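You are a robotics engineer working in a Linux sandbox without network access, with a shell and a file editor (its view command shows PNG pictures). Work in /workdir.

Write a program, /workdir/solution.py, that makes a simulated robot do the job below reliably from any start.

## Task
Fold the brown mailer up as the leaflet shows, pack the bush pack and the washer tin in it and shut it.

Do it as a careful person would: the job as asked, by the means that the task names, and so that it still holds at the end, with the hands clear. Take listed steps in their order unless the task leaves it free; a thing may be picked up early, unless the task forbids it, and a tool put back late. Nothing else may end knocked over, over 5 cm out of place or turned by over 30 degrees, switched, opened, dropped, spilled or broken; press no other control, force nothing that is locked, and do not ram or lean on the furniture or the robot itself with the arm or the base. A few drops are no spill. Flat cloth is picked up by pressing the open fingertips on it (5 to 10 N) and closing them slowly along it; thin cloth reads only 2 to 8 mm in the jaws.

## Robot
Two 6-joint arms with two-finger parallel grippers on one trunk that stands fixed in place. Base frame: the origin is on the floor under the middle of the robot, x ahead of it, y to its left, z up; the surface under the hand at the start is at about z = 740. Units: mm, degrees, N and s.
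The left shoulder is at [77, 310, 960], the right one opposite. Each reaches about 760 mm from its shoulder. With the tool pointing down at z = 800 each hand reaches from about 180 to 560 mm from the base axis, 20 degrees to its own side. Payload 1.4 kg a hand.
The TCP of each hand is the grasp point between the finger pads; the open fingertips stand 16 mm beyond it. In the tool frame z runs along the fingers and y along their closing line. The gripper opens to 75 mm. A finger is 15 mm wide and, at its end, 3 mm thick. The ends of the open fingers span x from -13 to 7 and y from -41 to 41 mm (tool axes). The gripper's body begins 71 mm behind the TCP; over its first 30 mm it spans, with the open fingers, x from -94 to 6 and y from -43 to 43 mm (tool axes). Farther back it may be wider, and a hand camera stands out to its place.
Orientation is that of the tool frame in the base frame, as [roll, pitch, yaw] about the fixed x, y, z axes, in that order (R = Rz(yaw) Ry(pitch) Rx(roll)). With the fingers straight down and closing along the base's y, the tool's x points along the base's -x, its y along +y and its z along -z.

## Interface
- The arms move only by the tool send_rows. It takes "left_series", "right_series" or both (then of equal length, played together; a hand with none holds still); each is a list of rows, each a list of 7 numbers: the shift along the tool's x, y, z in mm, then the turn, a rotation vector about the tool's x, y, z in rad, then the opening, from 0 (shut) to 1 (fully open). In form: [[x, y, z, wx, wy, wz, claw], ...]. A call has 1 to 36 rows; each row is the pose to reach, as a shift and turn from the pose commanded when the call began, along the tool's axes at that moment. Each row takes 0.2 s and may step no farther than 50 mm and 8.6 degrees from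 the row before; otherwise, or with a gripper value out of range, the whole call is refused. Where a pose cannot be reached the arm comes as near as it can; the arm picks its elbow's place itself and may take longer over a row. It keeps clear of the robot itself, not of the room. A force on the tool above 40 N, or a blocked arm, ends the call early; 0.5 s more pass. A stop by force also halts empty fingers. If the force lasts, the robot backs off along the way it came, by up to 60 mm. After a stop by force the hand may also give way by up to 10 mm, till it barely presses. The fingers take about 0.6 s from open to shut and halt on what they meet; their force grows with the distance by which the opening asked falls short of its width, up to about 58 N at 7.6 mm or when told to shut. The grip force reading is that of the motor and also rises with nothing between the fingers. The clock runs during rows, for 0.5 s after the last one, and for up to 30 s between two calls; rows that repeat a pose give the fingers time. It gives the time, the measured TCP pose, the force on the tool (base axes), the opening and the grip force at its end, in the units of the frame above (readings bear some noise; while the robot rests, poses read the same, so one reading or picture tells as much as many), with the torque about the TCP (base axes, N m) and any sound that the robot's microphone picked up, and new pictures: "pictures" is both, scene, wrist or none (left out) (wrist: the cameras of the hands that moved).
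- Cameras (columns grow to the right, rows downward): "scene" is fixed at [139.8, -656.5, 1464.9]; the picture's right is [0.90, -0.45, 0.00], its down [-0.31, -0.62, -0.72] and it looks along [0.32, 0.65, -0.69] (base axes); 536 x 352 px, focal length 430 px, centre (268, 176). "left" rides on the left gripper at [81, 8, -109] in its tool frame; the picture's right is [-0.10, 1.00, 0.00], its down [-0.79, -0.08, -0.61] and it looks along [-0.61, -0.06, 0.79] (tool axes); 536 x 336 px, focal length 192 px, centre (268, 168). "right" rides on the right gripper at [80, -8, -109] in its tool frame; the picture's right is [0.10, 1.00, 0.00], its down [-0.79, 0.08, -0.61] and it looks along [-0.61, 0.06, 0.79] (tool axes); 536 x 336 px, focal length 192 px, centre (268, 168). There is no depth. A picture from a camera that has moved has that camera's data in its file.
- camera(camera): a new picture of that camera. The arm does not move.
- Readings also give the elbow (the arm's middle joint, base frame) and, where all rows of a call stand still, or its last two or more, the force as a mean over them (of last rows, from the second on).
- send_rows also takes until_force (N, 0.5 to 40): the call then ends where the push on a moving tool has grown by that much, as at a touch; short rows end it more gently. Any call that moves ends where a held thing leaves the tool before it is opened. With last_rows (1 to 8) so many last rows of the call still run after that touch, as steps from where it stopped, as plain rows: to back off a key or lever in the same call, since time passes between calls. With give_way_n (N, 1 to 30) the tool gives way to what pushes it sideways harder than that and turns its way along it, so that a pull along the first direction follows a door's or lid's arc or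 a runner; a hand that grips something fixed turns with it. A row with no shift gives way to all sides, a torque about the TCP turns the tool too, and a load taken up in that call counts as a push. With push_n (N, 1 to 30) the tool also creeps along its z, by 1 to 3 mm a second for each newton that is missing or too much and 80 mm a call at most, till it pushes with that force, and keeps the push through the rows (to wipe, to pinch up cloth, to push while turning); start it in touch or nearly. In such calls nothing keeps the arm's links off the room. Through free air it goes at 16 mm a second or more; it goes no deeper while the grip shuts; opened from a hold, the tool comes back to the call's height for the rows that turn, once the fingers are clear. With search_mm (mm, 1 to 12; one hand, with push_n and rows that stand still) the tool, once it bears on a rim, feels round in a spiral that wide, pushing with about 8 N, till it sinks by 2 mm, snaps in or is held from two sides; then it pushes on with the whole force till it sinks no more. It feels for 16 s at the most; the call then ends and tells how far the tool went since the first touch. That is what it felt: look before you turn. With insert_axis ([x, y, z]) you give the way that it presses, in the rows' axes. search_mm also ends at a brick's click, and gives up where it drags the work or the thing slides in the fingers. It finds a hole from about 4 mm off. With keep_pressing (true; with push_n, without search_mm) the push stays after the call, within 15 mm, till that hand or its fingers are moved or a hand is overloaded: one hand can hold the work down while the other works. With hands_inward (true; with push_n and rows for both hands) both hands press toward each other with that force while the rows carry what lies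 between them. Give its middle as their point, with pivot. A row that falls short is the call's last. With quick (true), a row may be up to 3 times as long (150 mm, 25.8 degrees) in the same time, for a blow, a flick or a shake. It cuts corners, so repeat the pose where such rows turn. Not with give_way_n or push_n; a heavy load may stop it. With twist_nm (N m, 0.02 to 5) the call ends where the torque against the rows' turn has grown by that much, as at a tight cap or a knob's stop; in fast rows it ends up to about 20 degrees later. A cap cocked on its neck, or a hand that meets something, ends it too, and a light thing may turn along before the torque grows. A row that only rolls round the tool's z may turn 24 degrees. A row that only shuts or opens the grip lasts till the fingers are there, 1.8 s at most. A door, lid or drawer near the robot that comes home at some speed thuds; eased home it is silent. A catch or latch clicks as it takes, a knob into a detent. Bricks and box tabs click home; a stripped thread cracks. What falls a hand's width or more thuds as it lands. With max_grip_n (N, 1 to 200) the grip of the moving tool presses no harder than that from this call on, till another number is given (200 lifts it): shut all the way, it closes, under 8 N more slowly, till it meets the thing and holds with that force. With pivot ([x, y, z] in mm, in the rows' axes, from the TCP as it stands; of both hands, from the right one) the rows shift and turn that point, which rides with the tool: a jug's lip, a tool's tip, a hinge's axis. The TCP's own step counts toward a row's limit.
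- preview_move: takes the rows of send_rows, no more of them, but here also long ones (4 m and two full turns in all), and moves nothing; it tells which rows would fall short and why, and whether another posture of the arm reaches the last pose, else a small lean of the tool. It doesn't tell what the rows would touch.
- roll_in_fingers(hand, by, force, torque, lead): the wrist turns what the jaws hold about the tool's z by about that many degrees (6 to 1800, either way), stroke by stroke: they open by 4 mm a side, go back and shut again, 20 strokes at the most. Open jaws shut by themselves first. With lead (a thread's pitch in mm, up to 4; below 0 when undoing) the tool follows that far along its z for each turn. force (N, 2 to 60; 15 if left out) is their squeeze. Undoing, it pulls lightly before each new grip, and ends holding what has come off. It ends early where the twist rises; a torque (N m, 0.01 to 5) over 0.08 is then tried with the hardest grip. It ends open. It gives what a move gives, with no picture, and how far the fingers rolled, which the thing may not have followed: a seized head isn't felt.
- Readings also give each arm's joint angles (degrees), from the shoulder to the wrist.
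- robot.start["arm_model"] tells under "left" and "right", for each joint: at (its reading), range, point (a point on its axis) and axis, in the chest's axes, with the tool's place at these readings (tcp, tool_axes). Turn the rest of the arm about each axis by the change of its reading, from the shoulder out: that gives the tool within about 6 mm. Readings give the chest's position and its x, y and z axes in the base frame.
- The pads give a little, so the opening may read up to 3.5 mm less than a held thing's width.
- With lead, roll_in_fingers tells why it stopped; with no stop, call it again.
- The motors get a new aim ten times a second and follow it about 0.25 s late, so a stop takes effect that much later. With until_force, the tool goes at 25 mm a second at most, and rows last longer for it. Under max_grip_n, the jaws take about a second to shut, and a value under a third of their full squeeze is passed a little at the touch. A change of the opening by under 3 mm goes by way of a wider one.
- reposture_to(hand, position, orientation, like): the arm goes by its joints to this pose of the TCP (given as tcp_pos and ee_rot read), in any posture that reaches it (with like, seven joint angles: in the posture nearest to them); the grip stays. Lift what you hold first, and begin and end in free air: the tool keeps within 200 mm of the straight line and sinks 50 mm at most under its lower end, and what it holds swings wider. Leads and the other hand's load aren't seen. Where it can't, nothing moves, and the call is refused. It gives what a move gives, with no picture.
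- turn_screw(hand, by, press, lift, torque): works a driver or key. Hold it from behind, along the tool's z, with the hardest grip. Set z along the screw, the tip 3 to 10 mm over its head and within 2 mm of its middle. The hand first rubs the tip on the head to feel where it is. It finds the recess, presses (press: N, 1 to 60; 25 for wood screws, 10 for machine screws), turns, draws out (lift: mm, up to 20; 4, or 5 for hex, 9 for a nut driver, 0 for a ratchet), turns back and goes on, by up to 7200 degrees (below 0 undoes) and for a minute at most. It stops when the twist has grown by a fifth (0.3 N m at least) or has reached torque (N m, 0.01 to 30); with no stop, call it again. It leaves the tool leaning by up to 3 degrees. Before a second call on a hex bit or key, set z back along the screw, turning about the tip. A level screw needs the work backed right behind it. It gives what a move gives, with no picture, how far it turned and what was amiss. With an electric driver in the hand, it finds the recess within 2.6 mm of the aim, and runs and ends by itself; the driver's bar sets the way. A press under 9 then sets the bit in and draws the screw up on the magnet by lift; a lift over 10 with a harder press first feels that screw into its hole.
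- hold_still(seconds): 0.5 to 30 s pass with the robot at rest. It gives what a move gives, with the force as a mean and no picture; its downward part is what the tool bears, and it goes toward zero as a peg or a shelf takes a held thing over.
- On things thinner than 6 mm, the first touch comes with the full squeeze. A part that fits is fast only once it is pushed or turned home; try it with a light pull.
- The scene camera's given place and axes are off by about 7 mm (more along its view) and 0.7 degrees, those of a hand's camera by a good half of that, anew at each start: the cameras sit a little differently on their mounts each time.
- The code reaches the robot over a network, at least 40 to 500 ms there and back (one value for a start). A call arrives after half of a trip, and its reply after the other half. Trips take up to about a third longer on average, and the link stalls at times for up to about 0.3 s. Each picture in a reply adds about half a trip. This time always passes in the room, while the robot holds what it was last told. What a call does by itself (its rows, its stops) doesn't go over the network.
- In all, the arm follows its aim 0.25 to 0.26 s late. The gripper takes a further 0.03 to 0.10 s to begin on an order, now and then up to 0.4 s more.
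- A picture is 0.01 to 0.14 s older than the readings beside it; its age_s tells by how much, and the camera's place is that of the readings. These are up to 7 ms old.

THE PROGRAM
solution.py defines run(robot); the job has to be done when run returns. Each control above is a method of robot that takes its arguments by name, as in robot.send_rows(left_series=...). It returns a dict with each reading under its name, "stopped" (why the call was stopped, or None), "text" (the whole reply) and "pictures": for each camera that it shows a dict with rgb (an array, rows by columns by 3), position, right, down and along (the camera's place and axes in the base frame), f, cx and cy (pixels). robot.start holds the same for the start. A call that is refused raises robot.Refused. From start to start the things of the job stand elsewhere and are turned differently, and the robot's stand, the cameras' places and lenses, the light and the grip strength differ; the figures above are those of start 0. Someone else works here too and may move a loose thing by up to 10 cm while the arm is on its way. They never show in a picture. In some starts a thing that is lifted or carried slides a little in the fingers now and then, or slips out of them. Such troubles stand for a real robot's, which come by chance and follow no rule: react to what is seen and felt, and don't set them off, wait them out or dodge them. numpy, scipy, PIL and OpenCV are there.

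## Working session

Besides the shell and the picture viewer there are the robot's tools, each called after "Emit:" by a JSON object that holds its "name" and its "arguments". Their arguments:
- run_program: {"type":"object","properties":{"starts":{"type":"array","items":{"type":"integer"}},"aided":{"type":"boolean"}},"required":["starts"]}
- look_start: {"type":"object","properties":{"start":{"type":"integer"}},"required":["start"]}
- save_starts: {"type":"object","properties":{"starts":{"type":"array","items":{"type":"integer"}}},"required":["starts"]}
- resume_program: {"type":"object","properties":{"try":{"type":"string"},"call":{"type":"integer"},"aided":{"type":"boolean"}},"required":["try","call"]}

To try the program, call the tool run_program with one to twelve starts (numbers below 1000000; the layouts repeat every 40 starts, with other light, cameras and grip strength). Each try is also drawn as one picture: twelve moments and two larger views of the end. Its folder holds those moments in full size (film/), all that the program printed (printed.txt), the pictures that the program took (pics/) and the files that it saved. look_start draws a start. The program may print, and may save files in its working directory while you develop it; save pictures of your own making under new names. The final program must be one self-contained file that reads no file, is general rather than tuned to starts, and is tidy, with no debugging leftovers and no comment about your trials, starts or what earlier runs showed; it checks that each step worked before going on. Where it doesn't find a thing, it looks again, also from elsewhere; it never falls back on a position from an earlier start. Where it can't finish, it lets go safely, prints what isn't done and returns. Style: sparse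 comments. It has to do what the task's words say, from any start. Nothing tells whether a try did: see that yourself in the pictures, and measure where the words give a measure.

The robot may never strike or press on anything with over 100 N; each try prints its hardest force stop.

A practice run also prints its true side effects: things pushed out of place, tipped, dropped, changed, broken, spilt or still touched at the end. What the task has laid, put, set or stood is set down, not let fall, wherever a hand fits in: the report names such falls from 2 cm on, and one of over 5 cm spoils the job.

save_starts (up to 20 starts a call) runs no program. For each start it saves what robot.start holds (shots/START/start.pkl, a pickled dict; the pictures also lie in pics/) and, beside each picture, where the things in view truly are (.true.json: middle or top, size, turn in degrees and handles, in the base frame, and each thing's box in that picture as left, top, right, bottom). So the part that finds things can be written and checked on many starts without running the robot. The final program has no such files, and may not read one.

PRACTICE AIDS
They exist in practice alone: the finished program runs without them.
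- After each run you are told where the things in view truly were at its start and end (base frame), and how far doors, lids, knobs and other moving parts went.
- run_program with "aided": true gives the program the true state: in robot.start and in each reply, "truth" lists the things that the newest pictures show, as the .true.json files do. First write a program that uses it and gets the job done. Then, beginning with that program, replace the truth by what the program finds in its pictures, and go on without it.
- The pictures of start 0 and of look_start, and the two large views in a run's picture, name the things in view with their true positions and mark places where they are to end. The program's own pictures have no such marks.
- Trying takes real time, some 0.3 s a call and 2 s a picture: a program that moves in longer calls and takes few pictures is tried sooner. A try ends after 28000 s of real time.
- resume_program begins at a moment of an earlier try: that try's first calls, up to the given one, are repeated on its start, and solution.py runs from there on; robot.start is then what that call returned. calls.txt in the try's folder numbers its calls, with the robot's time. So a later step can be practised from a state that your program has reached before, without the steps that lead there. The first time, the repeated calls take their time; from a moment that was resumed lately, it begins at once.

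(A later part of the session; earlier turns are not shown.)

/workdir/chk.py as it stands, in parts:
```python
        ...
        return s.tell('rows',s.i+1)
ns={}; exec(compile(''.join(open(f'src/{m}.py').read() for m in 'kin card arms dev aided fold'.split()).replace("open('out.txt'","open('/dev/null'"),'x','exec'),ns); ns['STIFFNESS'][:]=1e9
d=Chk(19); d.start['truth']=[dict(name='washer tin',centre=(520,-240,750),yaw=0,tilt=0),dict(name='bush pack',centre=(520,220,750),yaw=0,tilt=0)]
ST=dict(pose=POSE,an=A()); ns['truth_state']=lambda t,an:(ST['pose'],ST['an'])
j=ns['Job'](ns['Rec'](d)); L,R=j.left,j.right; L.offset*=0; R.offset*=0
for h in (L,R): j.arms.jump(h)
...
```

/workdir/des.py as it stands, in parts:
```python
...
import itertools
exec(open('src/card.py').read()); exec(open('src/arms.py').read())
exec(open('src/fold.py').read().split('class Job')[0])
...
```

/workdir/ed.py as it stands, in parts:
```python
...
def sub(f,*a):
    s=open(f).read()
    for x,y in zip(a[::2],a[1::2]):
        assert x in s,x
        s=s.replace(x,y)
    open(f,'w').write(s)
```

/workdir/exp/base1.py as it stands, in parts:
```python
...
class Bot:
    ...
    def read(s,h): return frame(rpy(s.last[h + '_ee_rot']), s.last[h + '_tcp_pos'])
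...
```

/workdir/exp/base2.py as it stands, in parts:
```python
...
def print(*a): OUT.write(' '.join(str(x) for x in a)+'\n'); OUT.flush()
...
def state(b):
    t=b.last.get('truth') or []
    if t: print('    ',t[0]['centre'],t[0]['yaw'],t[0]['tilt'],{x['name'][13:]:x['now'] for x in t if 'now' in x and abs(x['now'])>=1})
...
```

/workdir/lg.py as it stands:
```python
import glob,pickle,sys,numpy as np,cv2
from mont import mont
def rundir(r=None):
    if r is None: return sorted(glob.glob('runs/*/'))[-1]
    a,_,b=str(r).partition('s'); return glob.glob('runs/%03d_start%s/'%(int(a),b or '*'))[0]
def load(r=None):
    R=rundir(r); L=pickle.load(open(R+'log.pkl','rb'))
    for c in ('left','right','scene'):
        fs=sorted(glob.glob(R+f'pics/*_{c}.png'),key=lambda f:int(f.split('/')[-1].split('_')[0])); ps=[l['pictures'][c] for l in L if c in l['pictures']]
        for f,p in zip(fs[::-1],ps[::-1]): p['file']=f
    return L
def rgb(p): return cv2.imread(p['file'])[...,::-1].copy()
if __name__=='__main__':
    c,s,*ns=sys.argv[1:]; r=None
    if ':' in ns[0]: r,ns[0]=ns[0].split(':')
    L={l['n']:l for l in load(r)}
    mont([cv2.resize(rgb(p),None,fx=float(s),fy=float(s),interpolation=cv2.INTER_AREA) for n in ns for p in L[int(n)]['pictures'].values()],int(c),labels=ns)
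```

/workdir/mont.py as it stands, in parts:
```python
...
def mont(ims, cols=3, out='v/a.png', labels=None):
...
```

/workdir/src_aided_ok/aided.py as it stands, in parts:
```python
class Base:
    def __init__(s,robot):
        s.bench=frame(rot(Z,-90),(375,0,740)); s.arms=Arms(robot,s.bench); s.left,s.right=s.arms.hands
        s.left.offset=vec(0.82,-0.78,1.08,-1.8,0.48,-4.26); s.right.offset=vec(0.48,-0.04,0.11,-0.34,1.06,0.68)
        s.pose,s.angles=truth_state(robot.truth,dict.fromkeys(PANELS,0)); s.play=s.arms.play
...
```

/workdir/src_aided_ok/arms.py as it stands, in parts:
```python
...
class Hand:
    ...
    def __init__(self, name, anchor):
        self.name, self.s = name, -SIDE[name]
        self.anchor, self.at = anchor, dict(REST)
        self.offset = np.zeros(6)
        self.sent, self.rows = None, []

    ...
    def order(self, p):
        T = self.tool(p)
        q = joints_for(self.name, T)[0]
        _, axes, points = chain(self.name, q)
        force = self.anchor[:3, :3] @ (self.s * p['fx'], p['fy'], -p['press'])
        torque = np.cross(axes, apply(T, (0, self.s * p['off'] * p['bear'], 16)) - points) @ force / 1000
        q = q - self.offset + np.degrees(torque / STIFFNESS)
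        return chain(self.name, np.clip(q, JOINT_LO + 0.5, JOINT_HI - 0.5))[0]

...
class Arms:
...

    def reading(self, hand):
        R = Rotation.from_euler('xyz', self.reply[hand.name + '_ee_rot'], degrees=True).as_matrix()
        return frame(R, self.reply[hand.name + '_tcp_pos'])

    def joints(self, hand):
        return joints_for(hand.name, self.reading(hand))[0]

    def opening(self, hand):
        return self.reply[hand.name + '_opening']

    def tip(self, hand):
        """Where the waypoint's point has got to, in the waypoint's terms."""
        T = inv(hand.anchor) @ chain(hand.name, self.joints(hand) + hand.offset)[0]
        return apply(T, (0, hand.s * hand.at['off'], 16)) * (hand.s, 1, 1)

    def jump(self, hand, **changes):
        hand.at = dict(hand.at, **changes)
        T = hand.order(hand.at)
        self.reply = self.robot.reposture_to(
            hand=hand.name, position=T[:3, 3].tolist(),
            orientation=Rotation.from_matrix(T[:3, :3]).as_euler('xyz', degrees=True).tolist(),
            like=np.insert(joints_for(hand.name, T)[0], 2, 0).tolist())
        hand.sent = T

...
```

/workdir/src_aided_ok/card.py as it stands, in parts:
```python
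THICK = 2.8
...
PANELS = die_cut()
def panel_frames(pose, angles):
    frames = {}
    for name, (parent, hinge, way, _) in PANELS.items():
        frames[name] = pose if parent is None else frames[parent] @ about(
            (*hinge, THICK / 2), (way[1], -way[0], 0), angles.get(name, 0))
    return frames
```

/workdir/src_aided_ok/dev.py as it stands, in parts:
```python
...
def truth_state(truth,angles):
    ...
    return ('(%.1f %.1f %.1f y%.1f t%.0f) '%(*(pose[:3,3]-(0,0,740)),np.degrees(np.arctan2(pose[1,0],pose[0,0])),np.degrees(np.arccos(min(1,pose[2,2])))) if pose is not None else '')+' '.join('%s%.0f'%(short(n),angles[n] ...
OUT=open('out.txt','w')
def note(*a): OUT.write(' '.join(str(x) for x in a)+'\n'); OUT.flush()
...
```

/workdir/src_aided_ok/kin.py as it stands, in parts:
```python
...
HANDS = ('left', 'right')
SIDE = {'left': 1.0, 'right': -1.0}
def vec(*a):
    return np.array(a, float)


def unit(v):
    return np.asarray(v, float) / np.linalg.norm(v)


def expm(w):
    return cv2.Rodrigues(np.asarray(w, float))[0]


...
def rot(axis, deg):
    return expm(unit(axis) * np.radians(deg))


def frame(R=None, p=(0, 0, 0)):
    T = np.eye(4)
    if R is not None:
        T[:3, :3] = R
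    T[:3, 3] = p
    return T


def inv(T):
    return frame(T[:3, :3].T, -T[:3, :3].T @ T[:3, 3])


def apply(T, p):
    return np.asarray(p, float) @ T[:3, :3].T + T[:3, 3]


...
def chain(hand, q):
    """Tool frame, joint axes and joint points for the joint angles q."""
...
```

```bash
cd /workdir && cat > src/vision.py <<'E'


TABLE = 740.0
FOLDS = list(PANELS)[1:]
# The two fingers' outlines as the left camera sees them, from their inner faces.
FINGER_RIMS = (
    vec((-43.5, -24, -61.7), (5.6, -24.4, -61.5), (7.6, -22.5, -55), (7.4, -5.6, -14.4), (7.1, -1.1, 11),
        (16.6, -1.1, 18.8), (15.4, -0.8, 23.3), (-9.7, 0.6, 12.8), (-48.6, -1.1, -35.3)),
    vec((5.8, -33.9, -70.8), (4.9, -34.9, -64.6), (6.9, -31.9, -64.2), (5.3, -10.9, -63.1), (-30.1, 0.9, -14.5),
        (-6, 0.4, 15.4), (2.6, 0.6, 16.4), (7.2, 2.2, 11), (7.4, 7, -14.6), (7.6, 21.4, -49.4), (4.4, 24.5, -51.9),
        (3.4, 25.1, -69), (-51, 26.3, -68)))


def solve(residual, x, centre, sigma, scale, rounds=2):
    """Robust least squares; sigma is each value's spread about centre, and 0 holds it fixed."""
    free, x = np.flatnonzero(sigma), np.array(x, float)
    for _ in range(rounds):
        r = residual(x)
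        J = np.array([(residual(x + 0.01 * e) - r) / 0.01 for e in np.eye(len(x))[free]]).T
        step, pull = np.zeros(len(free)), 1 / sigma[free] ** 2
        for _ in range(6):
            weighted = J.T / (scale ** 2 + (r + J @ step) ** 2) / 4
            step = np.linalg.solve(weighted @ J + np.diag(pull), pull * (centre - x)[free] - weighted @ r)
        x[free] += step
    return x


def dotted(corners, step):
    """Points along a polyline and its direction at each."""
    points, ways = [], []
    for a, b in zip(corners, corners[1:]):
        n = max(1, int(np.linalg.norm(b - a) / step))
        points += [a + (b - a) * (k + 0.5) / n for k in range(n)]
        ways += [unit(b - a)] * n
    return np.array(points), np.array(ways)


def block(xs, ys, zs):
    return vec(*[(x, y, z) for x in xs for y in ys for z in zs])


def gripper_solids(gap):
    finger = np.vstack([block((-88, 7), (0, 26), (-71, -55)), block((-8, 7), (0, 3), (16,))]) + Y * gap / 2
    return [finger, finger * (1, -1, 1), block((-94, 7), (-48, 48), (-93, -62)), block((-74, 0), (-36, 36), (-200, -93))]


def sample(image, uv):
    uv = uv.astype(np.float32)
    return cv2.remap(image, uv[..., 0], uv[..., 1], cv2.INTER_LINEAR, borderValue=(np.nan,) * 3)


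def falling_edges(image, uv, normal, reach, span=1.5):
    """Where the image falls most steeply along each normal, and by how much."""
    along, k = np.arange(-reach - span - 0.5, reach + span + 0.6, 0.5), int(4 * span)
    profile = sample(image, uv[:, None] + normal[:, None] * along[:, None])
    fall, along = np.nan_to_num(profile[:, :-k] - profile[:, k:]), along[:-k] + span
    best = 1 + (fall * (1 - 0.3 * (along / reach) ** 2))[:, 1:-1].argmax(1)
    a, b, c = (fall[np.arange(len(uv)), best + i] for i in (-1, 0, 1))
    shift = along[best] + 0.5 * np.clip(0.5 * (c - a) / np.maximum(2 * b - a - c, 1e-6), -1, 1)
    return uv + normal * shift[:, None], b * (a > 0) * (c > 0)


OUTLINES = [vec(*[(x, y, 0) for x, y in panel[3]]) for panel in PANELS.values()]
RIMS = [dotted(np.vstack([outline, outline[:1]]), 5) for outline in OUTLINES]
RIM, RIM_WAY = (np.vstack(part) for part in zip(*RIMS))
RIM_PANEL = np.concatenate([[i] * len(points) for i, (points, _) in enumerate(RIMS)])


def pose_of(state):
    """The mailer's state is x, y, turn, lift, two tilts and then its folds."""
    return frame(rot(Z, state[2]) @ expm(np.radians([*state[4:6], 0])), (*state[:2], TABLE + state[3]))


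def frames_of(state):
    return np.array(list(panel_frames(pose_of(state), dict(zip(FOLDS, state[6:]))).values()))


def on_panels(frames, panel, points):
    return np.einsum('nij,nj->ni', frames[panel, :3, :3], points) + frames[panel, :3, 3]


class View:
    """A picture of a hand's camera with the readings that go with it."""

    def __init__(self, arms, hand):
        picture = arms.reply['pictures'][hand.name]
        self.hand, self.joints, self.gap = hand, arms.joints(hand), arms.opening(hand)
        self.f, self.centre = picture['f'], vec(picture['cx'], picture['cy']) - 0.5
        self.rgb = np.asarray(picture['rgb'], np.float32)
        if hand.mount is None:
            R = Rotation.from_matrix(np.transpose([picture[k] for k in ('right', 'down', 'along')])).as_matrix()
            hand.mount = inv(arms.reading(hand)) @ frame(R, picture['position'])
        other = arms.other(hand)
        T, _, points = chain(other.name, arms.joints(other) + other.trim[:6])
        cube = block(*[(-50, 50)] * 3)
        solids = [apply(T, s) for s in gripper_solids(arms.opening(other)) + [block((0, 106), (-16, 16), (-140, -95))]]
        solids += [np.vstack([a + cube, b + cube]) for a, b in zip(points[2:4], points[3:5])]
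        solids += [apply(self.tool(hand.trim), s) for s in gripper_solids(self.gap)]
        eye, hidden = self.eye(), np.zeros(self.rgb.shape[:2], np.uint8)
        for solid in solids:
            cv2.fillConvexPoly(hidden, cv2.convexHull(self.project(eye, solid).astype(np.int32)), 1)
        self.light = np.log(cv2.GaussianBlur(self.rgb, (0, 0), 0.7) + 8)
        self.light[cv2.dilate(hidden, np.ones((11, 11))) > 0] = np.nan
        self.tint = self.light[..., 0] - self.light[..., 2] - hand.table_tint
        self.brown = np.nan_to_num(np.clip((self.tint - 0.27) / 0.12, -1, 1))

    def tool(self, trim):
        return chain(self.hand.name, self.joints + trim[:6])[0]

    def eye(self, trim=None):
        trim = self.hand.trim if trim is None else trim
        return inv(self.tool(trim) @ frame(expm(np.radians(trim[6:9]))) @ self.hand.mount)

    def project(self, eye, points):
        p = apply(eye, points)
        return p[..., :2] / np.maximum(p[..., 2:], 5) * self.f + self.centre

    def normals(self, eye, points, ways):
        uv = self.project(eye, points)
        along = self.project(eye, points + ways) - uv
        return uv, along[:, ::-1] * (1, -1) / (np.linalg.norm(along, axis=1, keepdims=True) + 1e-9)

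    def unrolled(self, image, points):
        return sample(image, self.project(self.eye(), points))

    def silhouette(self, eye, frames):
        mask = np.zeros(self.tint.shape, np.uint8)
        for T, outline in zip(frames, OUTLINES):
            cv2.fillPoly(mask, [(16 * self.project(eye @ T, outline + Z * THICK / 2)).astype(np.int32)], 1, shift=4)
        return mask

    def card_edges(self, eye, frames, reach):
        """Points of the model's outline, each with the edge that the picture shows there."""
        points = on_panels(frames, RIM_PANEL, RIM)
        uv, normal = self.normals(eye, points, on_panels(frames, RIM_PANEL, RIM + RIM_WAY) - points)

        def beyond(shift):
            return ((self.project(eye, on_panels(frames, RIM_PANEL, RIM + shift)) - uv) * normal).sum(1, keepdims=True)

        normal *= np.sign(beyond(np.cross(RIM_WAY, Z)))
        rim = RIM + THICK * Z * (beyond(Z) > 0)
        uv = self.project(eye, on_panels(frames, RIM_PANEL, rim))
        mask = self.silhouette(eye, frames).astype(np.float32)
        outer = sample(mask, uv[:, None] + normal[:, None] * vec(2, 3.5, 5)[:, None]).sum(1) < 0.3
        outer &= (apply(eye, points)[:, 2] > 40) & np.isfinite(sample(self.tint, uv[None])[0])
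        found, fall = falling_edges(self.tint, uv, normal, reach)
        use = outer & (fall > 0.13)
        return RIM_PANEL[use], rim[use], found[use], normal[use], outer.sum()


def fit_mount(views):
    """Places the camera on its gripper by the outline of the open fingers."""
    view, hand = views[0], views[0].hand
    dark = -np.sqrt(np.mean([v.rgb.max(2) for v in views], 0))
    rims = [dotted((rim + side * Y * view.gap / 2) * (1, -hand.s, 1), 3) for side, rim in zip((-1, 1), FINGER_RIMS)]
    points, ways = (np.vstack(part) for part in zip(*rims))

    def eye(x):
        return inv(hand.mount @ frame(expm(np.radians(x[:3])), x[3:]))

    x = np.zeros(6)
    for reach in (22, 14, 8, 4, 3):
        uv, normal = view.normals(eye(x), points, -hand.s * ways)
        found, fall = falling_edges(dark, uv, normal, reach, 1)
        x = solve(lambda x: ((view.project(eye(x), points) - found) * normal).sum(1)[fall > 0.8],
                  x, 0, vec(0.25, 0.25, 0.25, 3, 3, 5), reach / 8)
    hand.mount = inv(eye(x))


def grid(xs, ys, z=0.0):
    x, y = np.meshgrid(xs, ys, indexing='ij')
    return np.stack([x, y, np.full(x.shape, TABLE + z)], -1)


def learn_table_tint(views):
    middle = grid(np.arange(330, 560, 5), np.arange(-350, 350, 5))
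    tints = np.concatenate([view.unrolled(view.tint, middle).ravel() for view in views])
    views[0].hand.table_tint += float(np.median(tints[tints < np.nanpercentile(tints, 10) + 0.15]))


def best_match(evidence, points, stamp, turns):
    """Score, place and turn at which stamp(turn) fits the evidence best."""
    best = (-np.inf,)
    for turn in turns:
        weights = stamp(turn).astype(np.float32)
        score = cv2.filter2D(evidence, -1, weights / abs(weights).sum(), borderType=cv2.BORDER_CONSTANT)
        best = max(best, (score.max(), *points.reshape(-1, 3)[score.argmax(), :2], turn))
    return best


def find_blank(views):
    def stamp(turn):
        mask = np.zeros((111, 111), np.uint8)
        for outline in OUTLINES:
            cv2.fillPoly(mask, [np.round(outline @ rot(Z, turn).T / 6 + 55)[:, 1::-1].astype(np.int32)], 1)
        return 2.0 * mask - cv2.dilate(mask, np.ones((13, 13)))

    points = grid(np.arange(60, 850, 6), np.arange(-700, 700, 6))
    evidence = sum(np.nan_to_num(view.unrolled(view.brown, points)) for view in views)
    return np.r_[best_match(np.tanh(evidence / 3), points, stamp, range(-270, 90, 4))[1:], np.zeros(3 + len(FOLDS))]


def fit_mailer(views, state, spread, trim_spread, reaches):
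    """Fits the model's outline to the views; gives its state, both hands' trims and the share that fits."""
    hands, n = list(dict.fromkeys(view.hand for view in views)), len(state)
    x = centre = np.concatenate([state] + [hand.trim for hand in hands])

    def trim(x, hand):
        return x[n:].reshape(len(hands), -1)[hands.index(hand)]

    def residual(x):
        frames, parts = frames_of(x[:n]), []
        for view, (panel, rim, found, normal, _) in zip(views, edges):
            t = trim(x, view.hand)
            parts.append(((view.project(view.eye(t), on_panels(frames, panel, rim)) - found) * normal).sum(1) + t[9])
        return np.concatenate(parts)

    for reach in reaches:
        edges = [view.card_edges(view.eye(trim(x, view.hand)), frames_of(x[:n]), reach) for view in views]
        x = solve(residual, x, centre, np.concatenate([spread] + [trim_spread] * len(hands)), reach / 6, 1)
    share = (abs(residual(x)) < 1.5).sum() / max(sum(edge[4] for edge in edges), 40)
    return x[:n], {hand: trim(x, hand) for hand in hands}, share
E
python3 - <<'E'
from ed import *
sub('src/arms.py',"        self.offset = np.zeros(6)\n","        self.trim, self.mount, self.table_tint = np.zeros(10), None, 0.0\n","q - self.offset","q - self.trim[:6]","+ hand.offset","+ hand.trim[:6]",
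"    def reading(self, hand):","    def other(self, hand):\n        return self.left if hand is self.right else self.right\n\n    def reading(self, hand):")
sub('src/aided.py',"s.left.offset=","s.left.trim[:6]=","s.right.offset=","s.right.trim[:6]=")
sub('chk.py',"L.offset*=0; R.offset*=0","L.trim*=0; R.trim*=0")
E
cat > vis.py <<'E'
from lg import *
import time
for m in 'kin card arms vision'.split(): exec(compile(open(f'src/{m}.py').read(),f'src/{m}.py','exec'))
exec(open('src/dev.py').read().replace("open('out.txt'","open('/dev/null'"))
np.set_printoptions(precision=2,suppress=True,linewidth=200)
class Stub: start=None
def mkarms(): return Arms(Stub,frame(rot(Z,-90),(375,0,740)))
def views_of(a,ls,hs=HANDS):
    o=[]
    for l in ls:
        for h in a.hands:
            if h.name in l['pictures'] and h.name in hs:
                p=l['pictures'][h.name]
                if 'rgb' not in p: p['rgb']=rgb(p)
                a.reply=l; o.append(View(a,h)); o[-1].n=l['n']
    return o
def draw(v,state=None,reach=3,scale=1):
    im=v.rgb.astype('u1').copy(); im[np.isnan(v.tint)]//=2; im[np.isnan(v.tint),2]+=60
    if state is not None:
        F=frames_of(state); e=v.eye(); panel,rim,found,normal,_=v.card_edges(e,F,reach)
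        m=v.silhouette(e,F); im[(m-cv2.erode(m,np.ones((2,2))))>0]=(255,0,0)
        for u in found: cv2.circle(im,tuple(np.round(u).astype(int)),0,(0,255,0))
    return cv2.resize(im,None,fx=scale,fy=scale,interpolation=cv2.INTER_AREA)
E
cat > t.py <<'E'
from vis import *
V,cams=pickle.load(open('v/fing.pkl','rb')); ims=[]
for s in (2,6,9,15,23,28,1,34):
    L=load(f'42s{s}'); a=mkarms(); t0=time.time(); vs=views_of(a,L[3:]); m=[t for t in L[0]['truth'] if t['name']=='brown mailer'][0]
    for h in a.hands:
        K=h.mount; w=[v for v in vs if v.hand is h]; fit_mount(w); learn_table_tint(w); c=cams[s,h.name]; print(apply(h.mount@inv(K@frame(expm(np.radians(c[:3])),c[3:])),(0,0,16))-(0,0,16),end='')
    vs=views_of(a,L[3:]); st=find_blank(vs); print(s,st[:3]-[*m['centre'][:2],m['yaw']])
    st,tr,share=fit_mailer(vs,st,np.r_[30,30,10,np.zeros(19)],vec(2,2,2,2,2,4,.15,.15,.15,.3),(25,20,14,8,4,3,3))
    for h in a.hands: h.trim=tr[h]
    print('   ',st[:3]-[*m['centre'][:2],m['yaw']],round(share,2),*tr.values(),round(time.time()-t0,1))
    if s in (2,23): ims+=[draw(v,st) for v in vs[::4]]
mont(ims,3)
E
python3 t.py
```

```text
[-0.64  0.47  0.  ][ 0.9   0.01 -0.19]2 [ 0. -8. -1.]
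    [-7.82 13.84  2.3 ] 0.95 [-2.42 -1.27  2.07  2.2   1.25  1.46  0.25  0.51  0.06  0.06] [ 2.4  -0.13  0.19 -2.02  0.3  -0.83  0.13  0.22  0.03 -0.01] 1.0
[ 0.4  -0.   -0.18][-0.83 -0.41  0.02]6 [-3. -7. -1.]
    [5.43 4.   0.37] 0.93 [ 0.02  0.55  0.54 -1.3   1.7   1.24  0.37  0.21 -0.02 -0.38] [ 0.66  0.71 -0.64 -1.28 -0.03 -2.24 -0.23  0.25  0.01 -0.06] 1.0
[0.86 0.16 0.15][-0.78 -0.29 -0.28]9 [-2. -3. -2.]
    [-6.25 -8.91 -1.52] 0.94 [ 1.23 -1.11  1.84 -2.99  0.04  0.92  0.23  0.16 -0.08 -0.35] [-1.82 -1.73  2.49  0.1  -1.5  -1.73 -0.44  0.3   0.06 -0.1 ] 1.0
[-0.48 -0.51  0.4 ][ 0.69  0.53 -0.39]15 [10.  0.  1.]
    [-5.12  4.49  0.13] 0.94 [-0.54 -0.63  1.82 -0.38 -0.58 -0.61  0.31  0.05  0.03 -0.48] [-0.35 -0.15  0.58  0.68 -0.98  4.24 -0.25  0.28 -0.06 -0.16] 1.0
[-0.54 -0.23  0.11][ 0.7   0.49 -0.43]23 [ 3. -5.  1.]
    [-8.99 -7.96 -1.55] 0.91 [ 1.85 -1.44  2.31 -1.53  1.78  2.91  0.36  0.16  0.04 -0.3 ] [-2.13 -1.21  2.29  2.65 -1.08  4.05 -0.38  0.24 -0.02 -0.13] 1.0
[0.76 0.28 0.3 ][-0.03 -0.85  0.05]28 [  16.    4. -360.]
    [  -6.59   -3.24 -360.22] 0.94 [ 2.    3.1  -1.6   1.2   2.07 -2.89  0.24 -0.06 -0.04 -0.41] [-0.32  0.16  0.43  0.92  0.78 -0.35 -0.28  0.28 -0.06 -0.32] 1.0
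[-0.53  0.62  0.37][ 0.59 -1.05 -0.06]1 [ 10. -13.   4.]
    [-2.92  5.95  0.31] 0.9 [-0.62  0.71  0.8   0.74  0.21 -2.14  0.43  0.36  0.04 -0.44] [ 0.23  0.3  -0.04  0.28 -0.77  0.47 -0.11  0.34  0.04  0.05] 1.0
[-0.05 -0.21  0.31][ 1.9   0.78 -1.86]34 [ 4.  7. -1.]
    [-1.9   6.19  0.78] 0.91 [-1.12  0.04  0.76  0.78 -0.9  -2.35  0.06  0.1  -0.   -0.2 ] [ 0.89 -0.37  0.09 -0.64  1.    0.5  -0.24  0.47 -0.04 -0.16] 1.0
```

View /workdir/v/a.png

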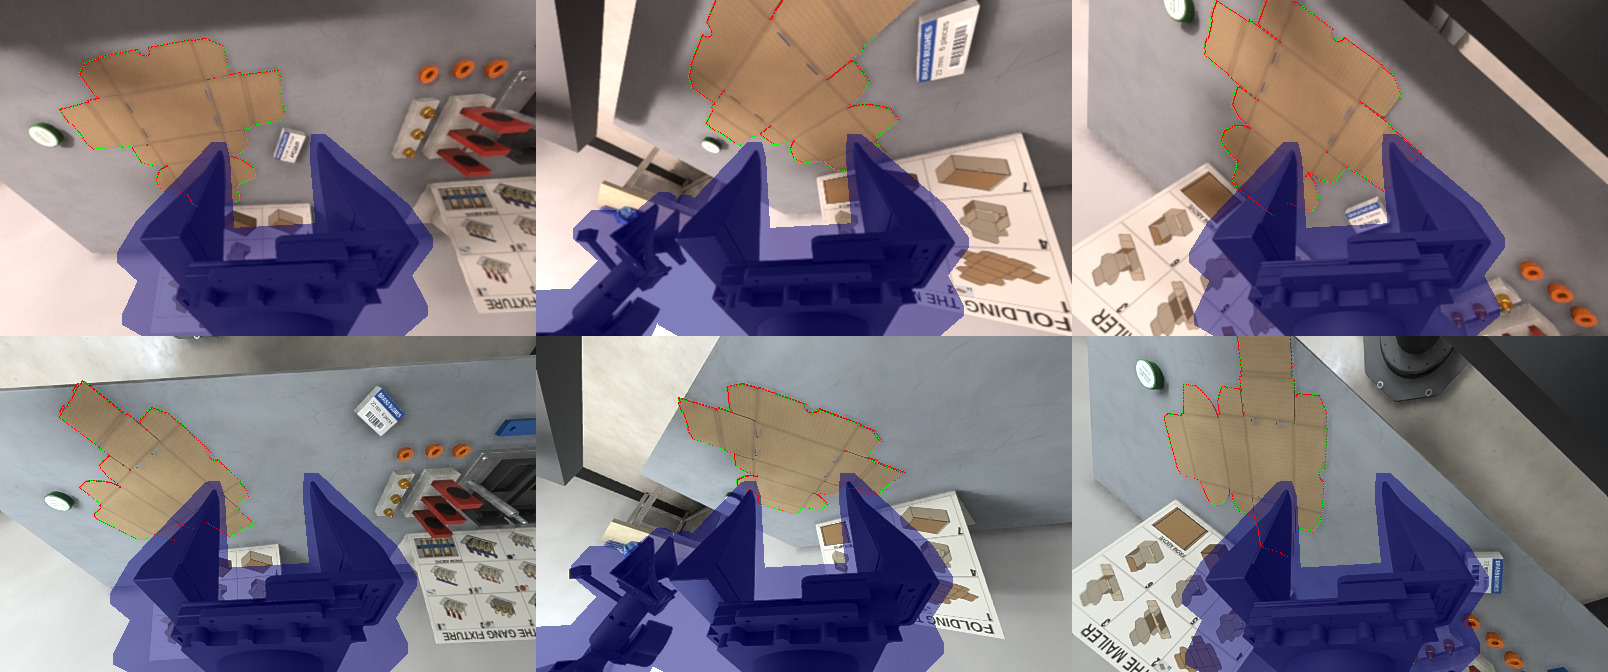

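```bash
cd /workdir && cat > gl.py <<'E'
# per-view camera fits against the true blank -> v/gl.pkl
from vis import *
import sys
def true_state(L,upto=None):
    tr=[t for l in L for t in l.get('truth') or []]; P,an=truth_state(tr,dict.fromkeys(PANELS,0))
    return np.r_[P[:2,3],np.degrees(np.arctan2(P[1,0],P[0,0])),0,0,0,[an[k] for k in FOLDS]]
def one(v,st):
    F=frames_of(st); x=np.zeros(6); e0=v.eye(); E=lambda x:frame(expm(np.radians(x[:3])),x[3:])@e0
    for r in (12,6,3,3):
        panel,rim,found,normal,n=v.card_edges(E(x),F,r); P=on_panels(F,panel,rim)
        f=lambda x:((v.project(E(x),P)-found)*normal).sum(1)+v.hand.trim[9]
        x=solve(f,x,0,vec(3,3,3,20,20,20),r/6)
    r=f(x); ok=abs(r)<1.2
    if ok.sum()<60 or ok.sum()<.6*n: return None
    return dict(P=P[ok],found=found[ok],normal=normal[ok],r=r[ok],rim=rim[ok],panel=panel[ok],eye=E(x),q=v.joints,h=v.hand.name,mount=v.hand.mount,n=v.n)
if __name__=='__main__':
    out=[]
    for run in ['4s19','4s17']+[f'42s{s}' for s in (2,6,9,15,23,28,1,34)]:
        L=load(run); a=mkarms(); vs=views_of(a,L[1:]); st=true_state(L)
        for h in a.hands: w=[v for v in vs if v.hand is h and v.gap>73]; fit_mount(w); learn_table_tint(w)
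        vs=views_of(a,L[1:])
        _,tr,share=fit_mailer(vs,st,st*0,vec(2,2,2,2,2,4,.15,.15,.15,.3),(25,20,14,8,4,3,3))
        for h in a.hands: h.trim=tr[h]
        print(run,len(vs),round(share,2),*tr.values())
        out+=[dict(d,run=run) for d in (one(v,st) for v in vs) if d]
    pickle.dump(out,open('v/gl.pkl','wb')); print(len(out),np.mean([d['r'].std() for d in out]))
E
python3 gl.py; cat > gl2.py <<'E'
from vis import *
D=pickle.load(open('v/gl.pkl','rb'))
def grav(h,q):
    T,A,P=chain(h,q)
    ms=[(1.4,(P[1]+P[2])/2,2),(1.0,(P[2]+P[3])/2,3),(.45,(P[3]+P[4])/2+A[4]*SIDE[h]*40,4),(.4,P[4],5),(.6,apply(T,(-35,0,-110)),6)]
    return np.array([sum(m*9.81e-3*np.cross(c-P[j],-Z)@A[j] for m,c,k in ms if j<k) for j in range(6)])
keys=sorted({(d['run'],d['h']) for d in D})
# linear model per view: local = [dq6, mount rot3, mount pos3, bloom, f, k1, base pos3, base rot2]
def res(d,y,q0):
    s=SIDE[d['h']]; B=frame(p=(60,300*s,960)); B=B@frame(expm(np.radians([y[18]*s,y[19],0])),y[15:18]*(1,s,1))@inv(B)
    p=apply(inv(B@chain(d['h'],d['q']+q0+y[:6])[0]@frame(expm(np.radians(y[6:9]*(s,1,s))),y[9:12]*(1,s,1))@d['mount']),d['P']); u=p[:,:2]/p[:,2:]
    return ((u*(191.7+y[13])*(1+y[14]/1000*(u*u).sum(1,keepdims=True))+(267.5,167.5)-d['found'])*d['normal']).sum(1)+y[12]
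for k in keys:
    S=[d for d in D if (d['run'],d['h'])==k]; q0=least_squares(lambda q:np.concatenate([res(d,np.zeros(20),q) for d in S]),np.zeros(6)).x
    for d in S:
        r=res(d,np.zeros(20),q0); J=np.array([(res(d,e*.01,q0)-r)/.01 for e in np.eye(20)]).T; d.update(H=J.T@J,b=J.T@r,c=r@r,N=len(r),g=grav(d['h'],d['q']),q0=q0)
def terms(d):
    I=np.eye(20); g=d['g']; q=np.radians(d['q'])
    return dict(off=(I[:,:6],3),rot=(I[:,6:9],.3),pos=(I[:,9:12],1.5),bloom=(I[:,12:13],.3),f=(I[:,13:14],2),k1=(I[:,14:15],5),base=(I[:,15:18],3),tilt=(I[:,18:],.5),
      sag=((I[:,:6]*(g-[0,9,4.7,.4,0,0]))[:,1:],1),play=((I[:,:6]*np.tanh(g/.05))[:,3:],1),gain=(I[:,:6]*(q-np.radians([15,20,100,50,80,0])),2))
def fit(glob,per,show=()):
    t=terms(D[0]); ng=sum(t[k][0].shape[1] for k in glob); npr=sum(t[k][0].shape[1] for k in per); n=ng+npr*len(keys)
    sig=np.concatenate([[t[k][1]]*t[k][0].shape[1] for k in glob+per*len(keys)]); H=np.diag(1/sig**2); b=np.zeros(n); Ms=[]
    for d in D:
        t=terms(d); M=np.hstack([t[k][0] for k in glob+per]); i=keys.index((d['run'],d['h'])); ix=np.r_[:ng,ng+npr*i:ng+npr*(i+1)]; Ms.append((M,ix))
        H[np.ix_(ix,ix)]+=M.T@d['H']@M/8; b[ix]+=M.T@d['b']/8
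    x=-np.linalg.solve(H,b); c=0
    for d,(M,ix) in zip(D,Ms): y=M@x[ix]; c+=y@d['H']@y+2*y@d['b']+d['c']
    print(glob,per,'rms %.3f'%np.sqrt(c/sum(d['N'] for d in D)),x[:ng],'sd',x[ng:].reshape(len(keys),-1).std(0)[7:])
if __name__=='__main__':
    P=['off','bloom']
    fit([],P)
    for k in terms(D[0]):
        if k not in P: fit([k],P); fit([k],P+[k])
E
python3 gl2.py
```

```text
4s19 49 0.81 [ 0.42 -0.96  1.6  -2.28 -0.05 -4.45  0.08 -0.28  0.22  0.08] [ 0.34 -0.12  0.64 -0.85  0.87  0.16 -0.02 -0.11 -0.21  0.1 ]
4s17 48 0.78 [-0.59  0.67 -0.33  0.62 -0.67 -4.64  0.03  0.22  0.01  0.41] [-0.17 -0.12  0.34 -0.69 -0.12  1.58 -0.22  0.13 -0.12 -0.1 ]
42s2 10 0.92 [ 0.03  2.03 -1.67  2.31  1.38  1.64  0.22  0.76  0.08  0.03] [ 0.1  -1.69  2.01 -2.21  0.35 -0.95  0.09  0.    0.08  0.03]
42s6 10 0.93 [ 0.66  0.39  0.75 -1.35  1.64  1.29  0.34  0.22 -0.02 -0.36] [ 0.15 -0.27  0.69 -1.35 -0.15 -2.29 -0.16  0.07  0.06 -0.19]
42s9 10 0.91 [ 0.02 -1.7   2.52 -3.01  0.08  0.88  0.25  0.06 -0.11 -0.37] [-0.4   0.36  0.02  0.34 -1.34 -1.62 -0.45  0.47  0.04 -0.03]
42s15 10 0.93 [-0.25  0.8   0.04 -0.04 -0.74 -0.41  0.17  0.21  0.04 -0.39] [-0.59  0.56 -0.32  0.79 -0.45  4.1  -0.44  0.28 -0.05 -0.13]
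42s23 10 0.87 [ 0.35 -0.57  1.29 -1.3   1.53  3.05  0.24  0.28  0.05 -0.28] [-0.69  1.95 -1.84  3.09 -0.37  4.1  -0.52  0.68 -0.06 -0.21]
42s28 10 0.94 [ 1.49  3.39 -1.95  1.27  2.01 -2.86  0.22 -0.03 -0.04 -0.38] [ 0.16  1.31 -0.84  0.89  1.09 -0.39 -0.5   0.36 -0.08 -0.27]
42s1 10 0.89 [-0.    2.41 -1.17  1.06 -0.04 -1.92  0.24  0.51  0.06 -0.33] [-0.35  0.42 -0.21  0.31 -0.31  0.22 -0.3   0.25  0.04 -0.11]
42s34 10 0.91 [-0.39  1.16 -0.88  1.21 -0.73 -2.28  0.08  0.23 -0.01 -0.21] [ 0.13 -0.58  0.28 -0.54  0.93  0.55 -0.21  0.45 -0.03 -0.15]
173 0.24613925683921423
[] ['off', 'bloom'] rms 1.129 [] sd []
['rot'] ['off', 'bloom'] rms 1.072 [ 0.15  0.23 -0.13] sd []
['rot'] ['off', 'bloom', 'rot'] rms 0.967 [ 0.27  0.33 -0.11] sd [0.21 0.3  0.19]
['pos'] ['off', 'bloom'] rms 0.959 [ 1.33 -0.75 -3.35] sd []
['pos'] ['off', 'bloom', 'pos'] rms 0.850 [ 2.33 -0.91 -4.23] sd [1.49 0.77 1.24]
['f'] ['off', 'bloom'] rms 0.988 [-2.06] sd []
['f'] ['off', 'bloom', 'f'] rms 0.944 [-2.41] sd [1.11]
['k1'] ['off', 'bloom'] rms 1.019 [-8.18] sd []
['k1'] ['off', 'bloom', 'k1'] rms 0.985 [-9.76] sd [4.31]
['base'] ['off', 'bloom'] rms 1.122 [-0.17 -0.32 -2.08] sd []
['base'] ['off', 'bloom', 'base'] rms 0.893 [ 7.78  1.24 -5.39] sd [7.7  2.84 2.58]
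['tilt'] ['off', 'bloom'] rms 1.108 [ 0.27 -0.27] sd []
['tilt'] ['off', 'bloom', 'tilt'] rms 0.976 [ 0.37 -1.09] sd [0.31 1.13]
['sag'] ['off', 'bloom'] rms 1.037 [0.01 0.16 0.35 1.04 5.02] sd []
['sag'] ['off', 'bloom', 'sag'] rms 0.920 [ 0.15 -0.4   0.84  0.83  3.84] sd [0.13 0.63 0.78 0.99 0.26]
['play'] ['off', 'bloom'] rms 1.027 [0.21 0.19 0.45] sd []
['play'] ['off', 'bloom', 'play'] rms 0.966 [0.39 0.23 0.99] sd [0.12 0.15 0.81]
['gain'] ['off', 'bloom'] rms 0.919 [-0.73 -0.71 -0.68 -0.66 -0.86 -0.15] sd []
['gain'] ['off', 'bloom', 'gain'] rms 0.731 [-1.54 -0.32 -0.98 -0.51 -0.87  0.09] sd [1.23 0.58 0.44 0.2  0.24 0.26]
```

```bash
cd /workdir && cat > t.py <<'E'
from gl2 import *
import gl2
def ev(glob,per,show=False):
    t=terms(D[0]); ng=sum(t[k][0].shape[1] for k in glob); npr=sum(t[k][0].shape[1] for k in per); n=ng+npr*len(keys)
    sig=np.concatenate([[t[k][1]]*t[k][0].shape[1] for k in glob+per*len(keys)]); H=np.diag(1/sig**2); b=np.zeros(n); Ms=[]
    for d in D:
        t=d.setdefault('t',None) or terms(d); d['t']=t; M=np.hstack([t[k][0] for k in glob+per]); i=keys.index((d['run'],d['h'])); ix=np.r_[:ng,ng+npr*i:ng+npr*(i+1)]; Ms.append((M,ix))
        H[np.ix_(ix,ix)]+=M.T@d['H']@M/8; b[ix]+=M.T@d['b']/8
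    x=-np.linalg.solve(H,b); cs=[]
    for d,(M,ix) in zip(D,Ms): y=M@x[ix]; cs.append(y@d['H']@y+2*y@d['b']+d['c']); d['y']=y
    if show:
        i=0
        for k in glob: m=t[k][0].shape[1]; print(' G',k,x[i:i+m]); i+=m
        i=0; P=x[ng:].reshape(len(keys),-1)
        for k in per: m=t[k][0].shape[1]; print(' P',k,P[:,i:i+m].mean(0),P[:,i:i+m].std(0)); i+=m
    return round(sum(cs)/8+((x/sig)**2).sum()+np.linalg.slogdet(H*np.outer(sig,sig))[1]),round(np.sqrt(sum(cs)/sum(d['N'] for d in D)),3)
G=[];P=['off','bloom']
for it in range(11):
    c=[(ev(G+[k],P),'G',k) for k in terms(D[0]) if k not in G]+[(ev(G,P+[k]),'P',k) for k in terms(D[0]) if k not in P]; c.sort(); print(*[f'{w}{k} {e[0]} {e[1]}' for e,w,k in c[:3]],sep=' | '); (G if c[0][1]=='G' else P).append(c[0][2])
ev(G,P,True)
E
python3 t.py
```

```text
Pgain 3628 0.731 | Ppos 4110 0.857 | Ggain 4267 0.919
Pbase 3271 0.646 | Pplay 3370 0.658 | Ppos 3373 0.662
Ppos 2961 0.551 | Gpos 3017 0.59 | Gsag 3045 0.595
Gplay 2793 0.509 | Gtilt 2820 0.518 | Ptilt 2826 0.508
Gtilt 2653 0.473 | Ptilt 2658 0.462 | Gsag 2733 0.493
Gsag 2604 0.457 | Gpos 2639 0.471 | Ptilt 2641 0.46
Ptilt 2594 0.444 | Gpos 2601 0.457 | Gbloom 2603 0.457
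Gpos 2589 0.444 | Gbloom 2592 0.444 | Gf 2595 0.445
Gbloom 2589 0.443 | Gbase 2592 0.442 | Gk1 2593 0.443
Gbase 2592 0.442 | Gk1 2592 0.443 | Gf 2593 0.443
Gk1 2595 0.442 | Gf 2596 0.442 | Grot 2599 0.441
 G play [ 0.17  0.21 -0.04]
 G tilt [-0.16 -0.62]
 G sag [-0.    0.14  0.19 -0.94 -0.02]
 G pos [ 1.1  -0.04 -1.13]
 G bloom [-0.14]
 G base [ 1.9  -0.2  -1.21]
 G k1 [-0.55]
 P off [ 0.52  0.42 -0.13  0.1   0.41  0.46] [0.48 0.49 0.61 0.56 0.26 0.41]
 P bloom [-0.01] [0.08]
 P gain [-0.36  0.19 -0.54 -0.01 -0.61 -0.1 ] [0.6  0.33 0.38 0.14 0.17 0.12]
 P base [ 0.1  -0.01 -0.06] [2.5  2.49 0.81]
 P pos [ 0.05 -0.   -0.06] [0.69 0.44 0.33]
 P tilt [-0.01 -0.03] [0.13 0.17]
```

```bash
cd /workdir && cat > gl2.py <<'E'
from vis import *
import sys
D=pickle.load(open('v/gl.pkl','rb'))
def grav(h,q):
    T,A,P=chain(h,q)
    ms=[(1.4,(P[1]+P[2])/2,2),(1.0,(P[2]+P[3])/2,3),(.45,(P[3]+P[4])/2+A[4]*SIDE[h]*40,4),(.4,P[4],5),(.6,apply(T,(-35,0,-110)),6)]
    return np.array([sum(m*9.81e-3*np.cross(c-P[j],-Z)@A[j] for m,c,k in ms if j<k) for j in range(6)])
keys=sorted({(d['run'],d['h']) for d in D})
def res(d,y,q0):
    p=apply(inv(frame(expm(np.radians(y[:3])),y[3:6])@chain(d['h'],d['q']+q0)[0]@d['mount']),d['P']); u=p[:,:2]/p[:,2:]
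    return ((u*(191.7+y[7])*(1+y[8]/1000*(u*u).sum(1,keepdims=True))+(267.5,167.5)+y[9:]-d['found'])*d['normal']).sum(1)+y[6]
def tw(a,p): return np.r_[a,np.radians(np.cross(p,a)),np.zeros(5)]
def sh(a): return np.r_[0,0,0,a,np.zeros(5)]
for k in keys:
    S=[d for d in D if (d['run'],d['h'])==k]; q0=least_squares(lambda q:np.concatenate([res(d,np.zeros(11),q) for d in S]),np.zeros(6)).x; prev=S[0]['q']
    for d in S:
        r=res(d,np.zeros(11),q0); J=np.array([(res(d,e*.001,q0)-r)/.001 for e in np.eye(11)]).T; d.update(H=J.T@J,b=J.T@r,c=r@r,N=len(r))
        T,A,P=chain(d['h'],d['q']+q0); Q=np.array([tw(a,p) for a,p in zip(A,P)]).T; I=np.eye(11); g=grav(d['h'],d['q']); q=np.radians(d['q']-[15,20,100,50,80,0]); s=SIDE[d['h']]; d['T']=T
        M=lambda *c:np.array(c).T; Rt=T[:3,:3].T; e1=np.cross(A[1],Z)
        d['t']=dict(off=(Q,3),rot=(M(*[tw(a,T[:3,3]) for a in Rt*[[s],[1],[s]]]),.3),pos=(M(*[sh(a) for a in Rt*[[1],[s],[1]]]),1.5),bloom=(I[:,6:7],.3),f=(I[:,7:8],2),k1=(I[:,8:9],5),pp=(I[:,9:],2),
          base=(M(sh(X),sh(s*Y),sh(Z)),3),tilt=(M(tw(s*X,P[0]),tw(Y,P[0])),.5),sag=((Q*(g-[0,9,4.7,.4,0,0]))[:,1:]*[.2,.4,1,1,1],1),play=((Q*np.tanh(g/.05))[:,3:],.4),gain=(Q,1),gain1=(Q*q,1),
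          sq=(Q*q*q,.5),dirn=(Q*np.tanh((d['q']-prev)/2),.2),
          links=(M(sh(e1),sh(A[1]*s),sh(unit(P[2]-P[1])),sh(unit(P[3]-P[2])),sh(unit(P[4]-P[3])),sh(A[4]*s)),2),
          skew=(M(tw(e1*s,P[1]),tw(unit(P[2]-P[1])*s,P[2]),tw(unit(P[3]-P[2])*s,P[3]),tw(unit(P[4]-P[3])*s,P[4]),tw(np.cross(A[4],A[5]),P[4])),.4),
          droop=(M(tw(A[1],P[0])*g[1]/9),.5))
        d['t']['gain']=d['t'].pop('gain1'); prev=d['q']
def ev(glob,per,show=False):
    t=D[0]['t']; ng=sum(t[k][0].shape[1] for k in glob); npr=sum(t[k][0].shape[1] for k in per); n=ng+npr*len(keys)
    sig=np.concatenate([[t[k][1]]*t[k][0].shape[1] for k in glob+per*len(keys)]); H=np.diag(1/sig**2); b=np.zeros(n); Ms=[]
    for d in D:
        M=np.hstack([d['t'][k][0] for k in glob+per]); i=keys.index((d['run'],d['h'])); ix=np.r_[:ng,ng+npr*i:ng+npr*(i+1)]; Ms.append((M,ix))
        H[np.ix_(ix,ix)]+=M.T@d['H']@M/2; b[ix]+=M.T@d['b']/2
    x=-np.linalg.solve(H,b); cs=[]
    for d,(M,ix) in zip(D,Ms): y=M@x[ix]; cs.append(y@d['H']@y+2*y@d['b']+d['c']); d['y']=y
    if show:
        i=0
        for k in glob: m=t[k][0].shape[1]; print(' G',k,x[i:i+m]); i+=m
        i=0; P=x[ng:].reshape(len(keys),-1)
        for k in per: m=t[k][0].shape[1]; print(' P',k,P[:,i:i+m].mean(0),P[:,i:i+m].std(0)); i+=m
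    return round(sum(cs)/2+((x/sig)**2).sum()+np.linalg.slogdet(H*np.outer(sig,sig))[1]),round(np.sqrt(sum(cs)/sum(d['N'] for d in D)),3)
if __name__=='__main__':
    G=[];P=['off','bloom']
    for it in range(12):
        c=[(ev(G+[k],P),'G',k) for k in D[0]['t'] if k not in G]+[(ev(G,P+[k]),'P',k) for k in D[0]['t'] if k not in P]; c.sort(); print(*[f'{w}{k} {e[0]} {e[1]}' for e,w,k in c[:3]],sep=' | '); (G if c[0][1]=='G' else P).append(c[0][2])
    ev(G,P,True)
E
python3 gl2.py
```

```text
Pgain 10067 0.731 | Pdirn 12712 0.84 | Ppos 12713 0.849
Pbase 8319 0.64 | Pdirn 8351 0.63 | Psag 8586 0.647
Ppos 6710 0.543 | Pdirn 6872 0.543 | Psag 7118 0.562
Psq 5938 0.483 | Pdirn 5940 0.478 | Gsq 5963 0.494
Ptilt 5327 0.435 | Gtilt 5470 0.451 | Gdirn 5472 0.45
Gdirn 4856 0.398 | Pdirn 4889 0.383 | Pplay 5076 0.411
Pplay 4661 0.375 | Plinks 4665 0.373 | Gplay 4681 0.383
Gsag 4571 0.368 | Glinks 4588 0.366 | Psag 4599 0.362
Gtilt 4543 0.367 | Grot 4548 0.365 | Gpos 4557 0.368
Grot 4524 0.365 | Gf 4534 0.366 | Glinks 4535 0.364
Glinks 4519 0.362 | Gpos 4519 0.365 | Gf 4520 0.364
Gbase 4513 0.361 | Gpos 4514 0.362 | Gf 4516 0.362
 G dirn [-0.07 -0.07 -0.02 -0.03 -0.11 -0.05]
 G sag [ 0.25  0.04  0.3  -0.7  -0.79]
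 G tilt [ 0.03 -0.89]
 G rot [ 0.06 -0.02  0.17]
 G links [ 1.42  0.46  0.18 -0.98 -1.18  0.32]
 G base [ 2.15 -0.97 -3.35]
 P off [ 0.21  0.45 -0.12  0.66  0.19  0.36] [0.41 0.56 0.75 0.63 0.23 0.31]
 P bloom [-0.15] [0.09]
 P gain [-0.29 -0.07 -0.15 -0.06 -0.39 -0.09] [0.5  0.31 0.17 0.18 0.27 0.1 ]
 P base [ 0.11 -0.05 -0.17] [3.44 2.67 1.14]
 P pos [ 0.79 -0.39 -0.27] [0.66 0.42 0.56]
 P sq [ 0.03 -0.03  0.05 -0.09 -0.09 -0.08] [0.18 0.09 0.11 0.13 0.21 0.08]
 P tilt [ 0.   -0.04] [0.15 0.3 ]
 P play [ 0.03  0.15 -0.09] [0.05 0.11 0.15]
```

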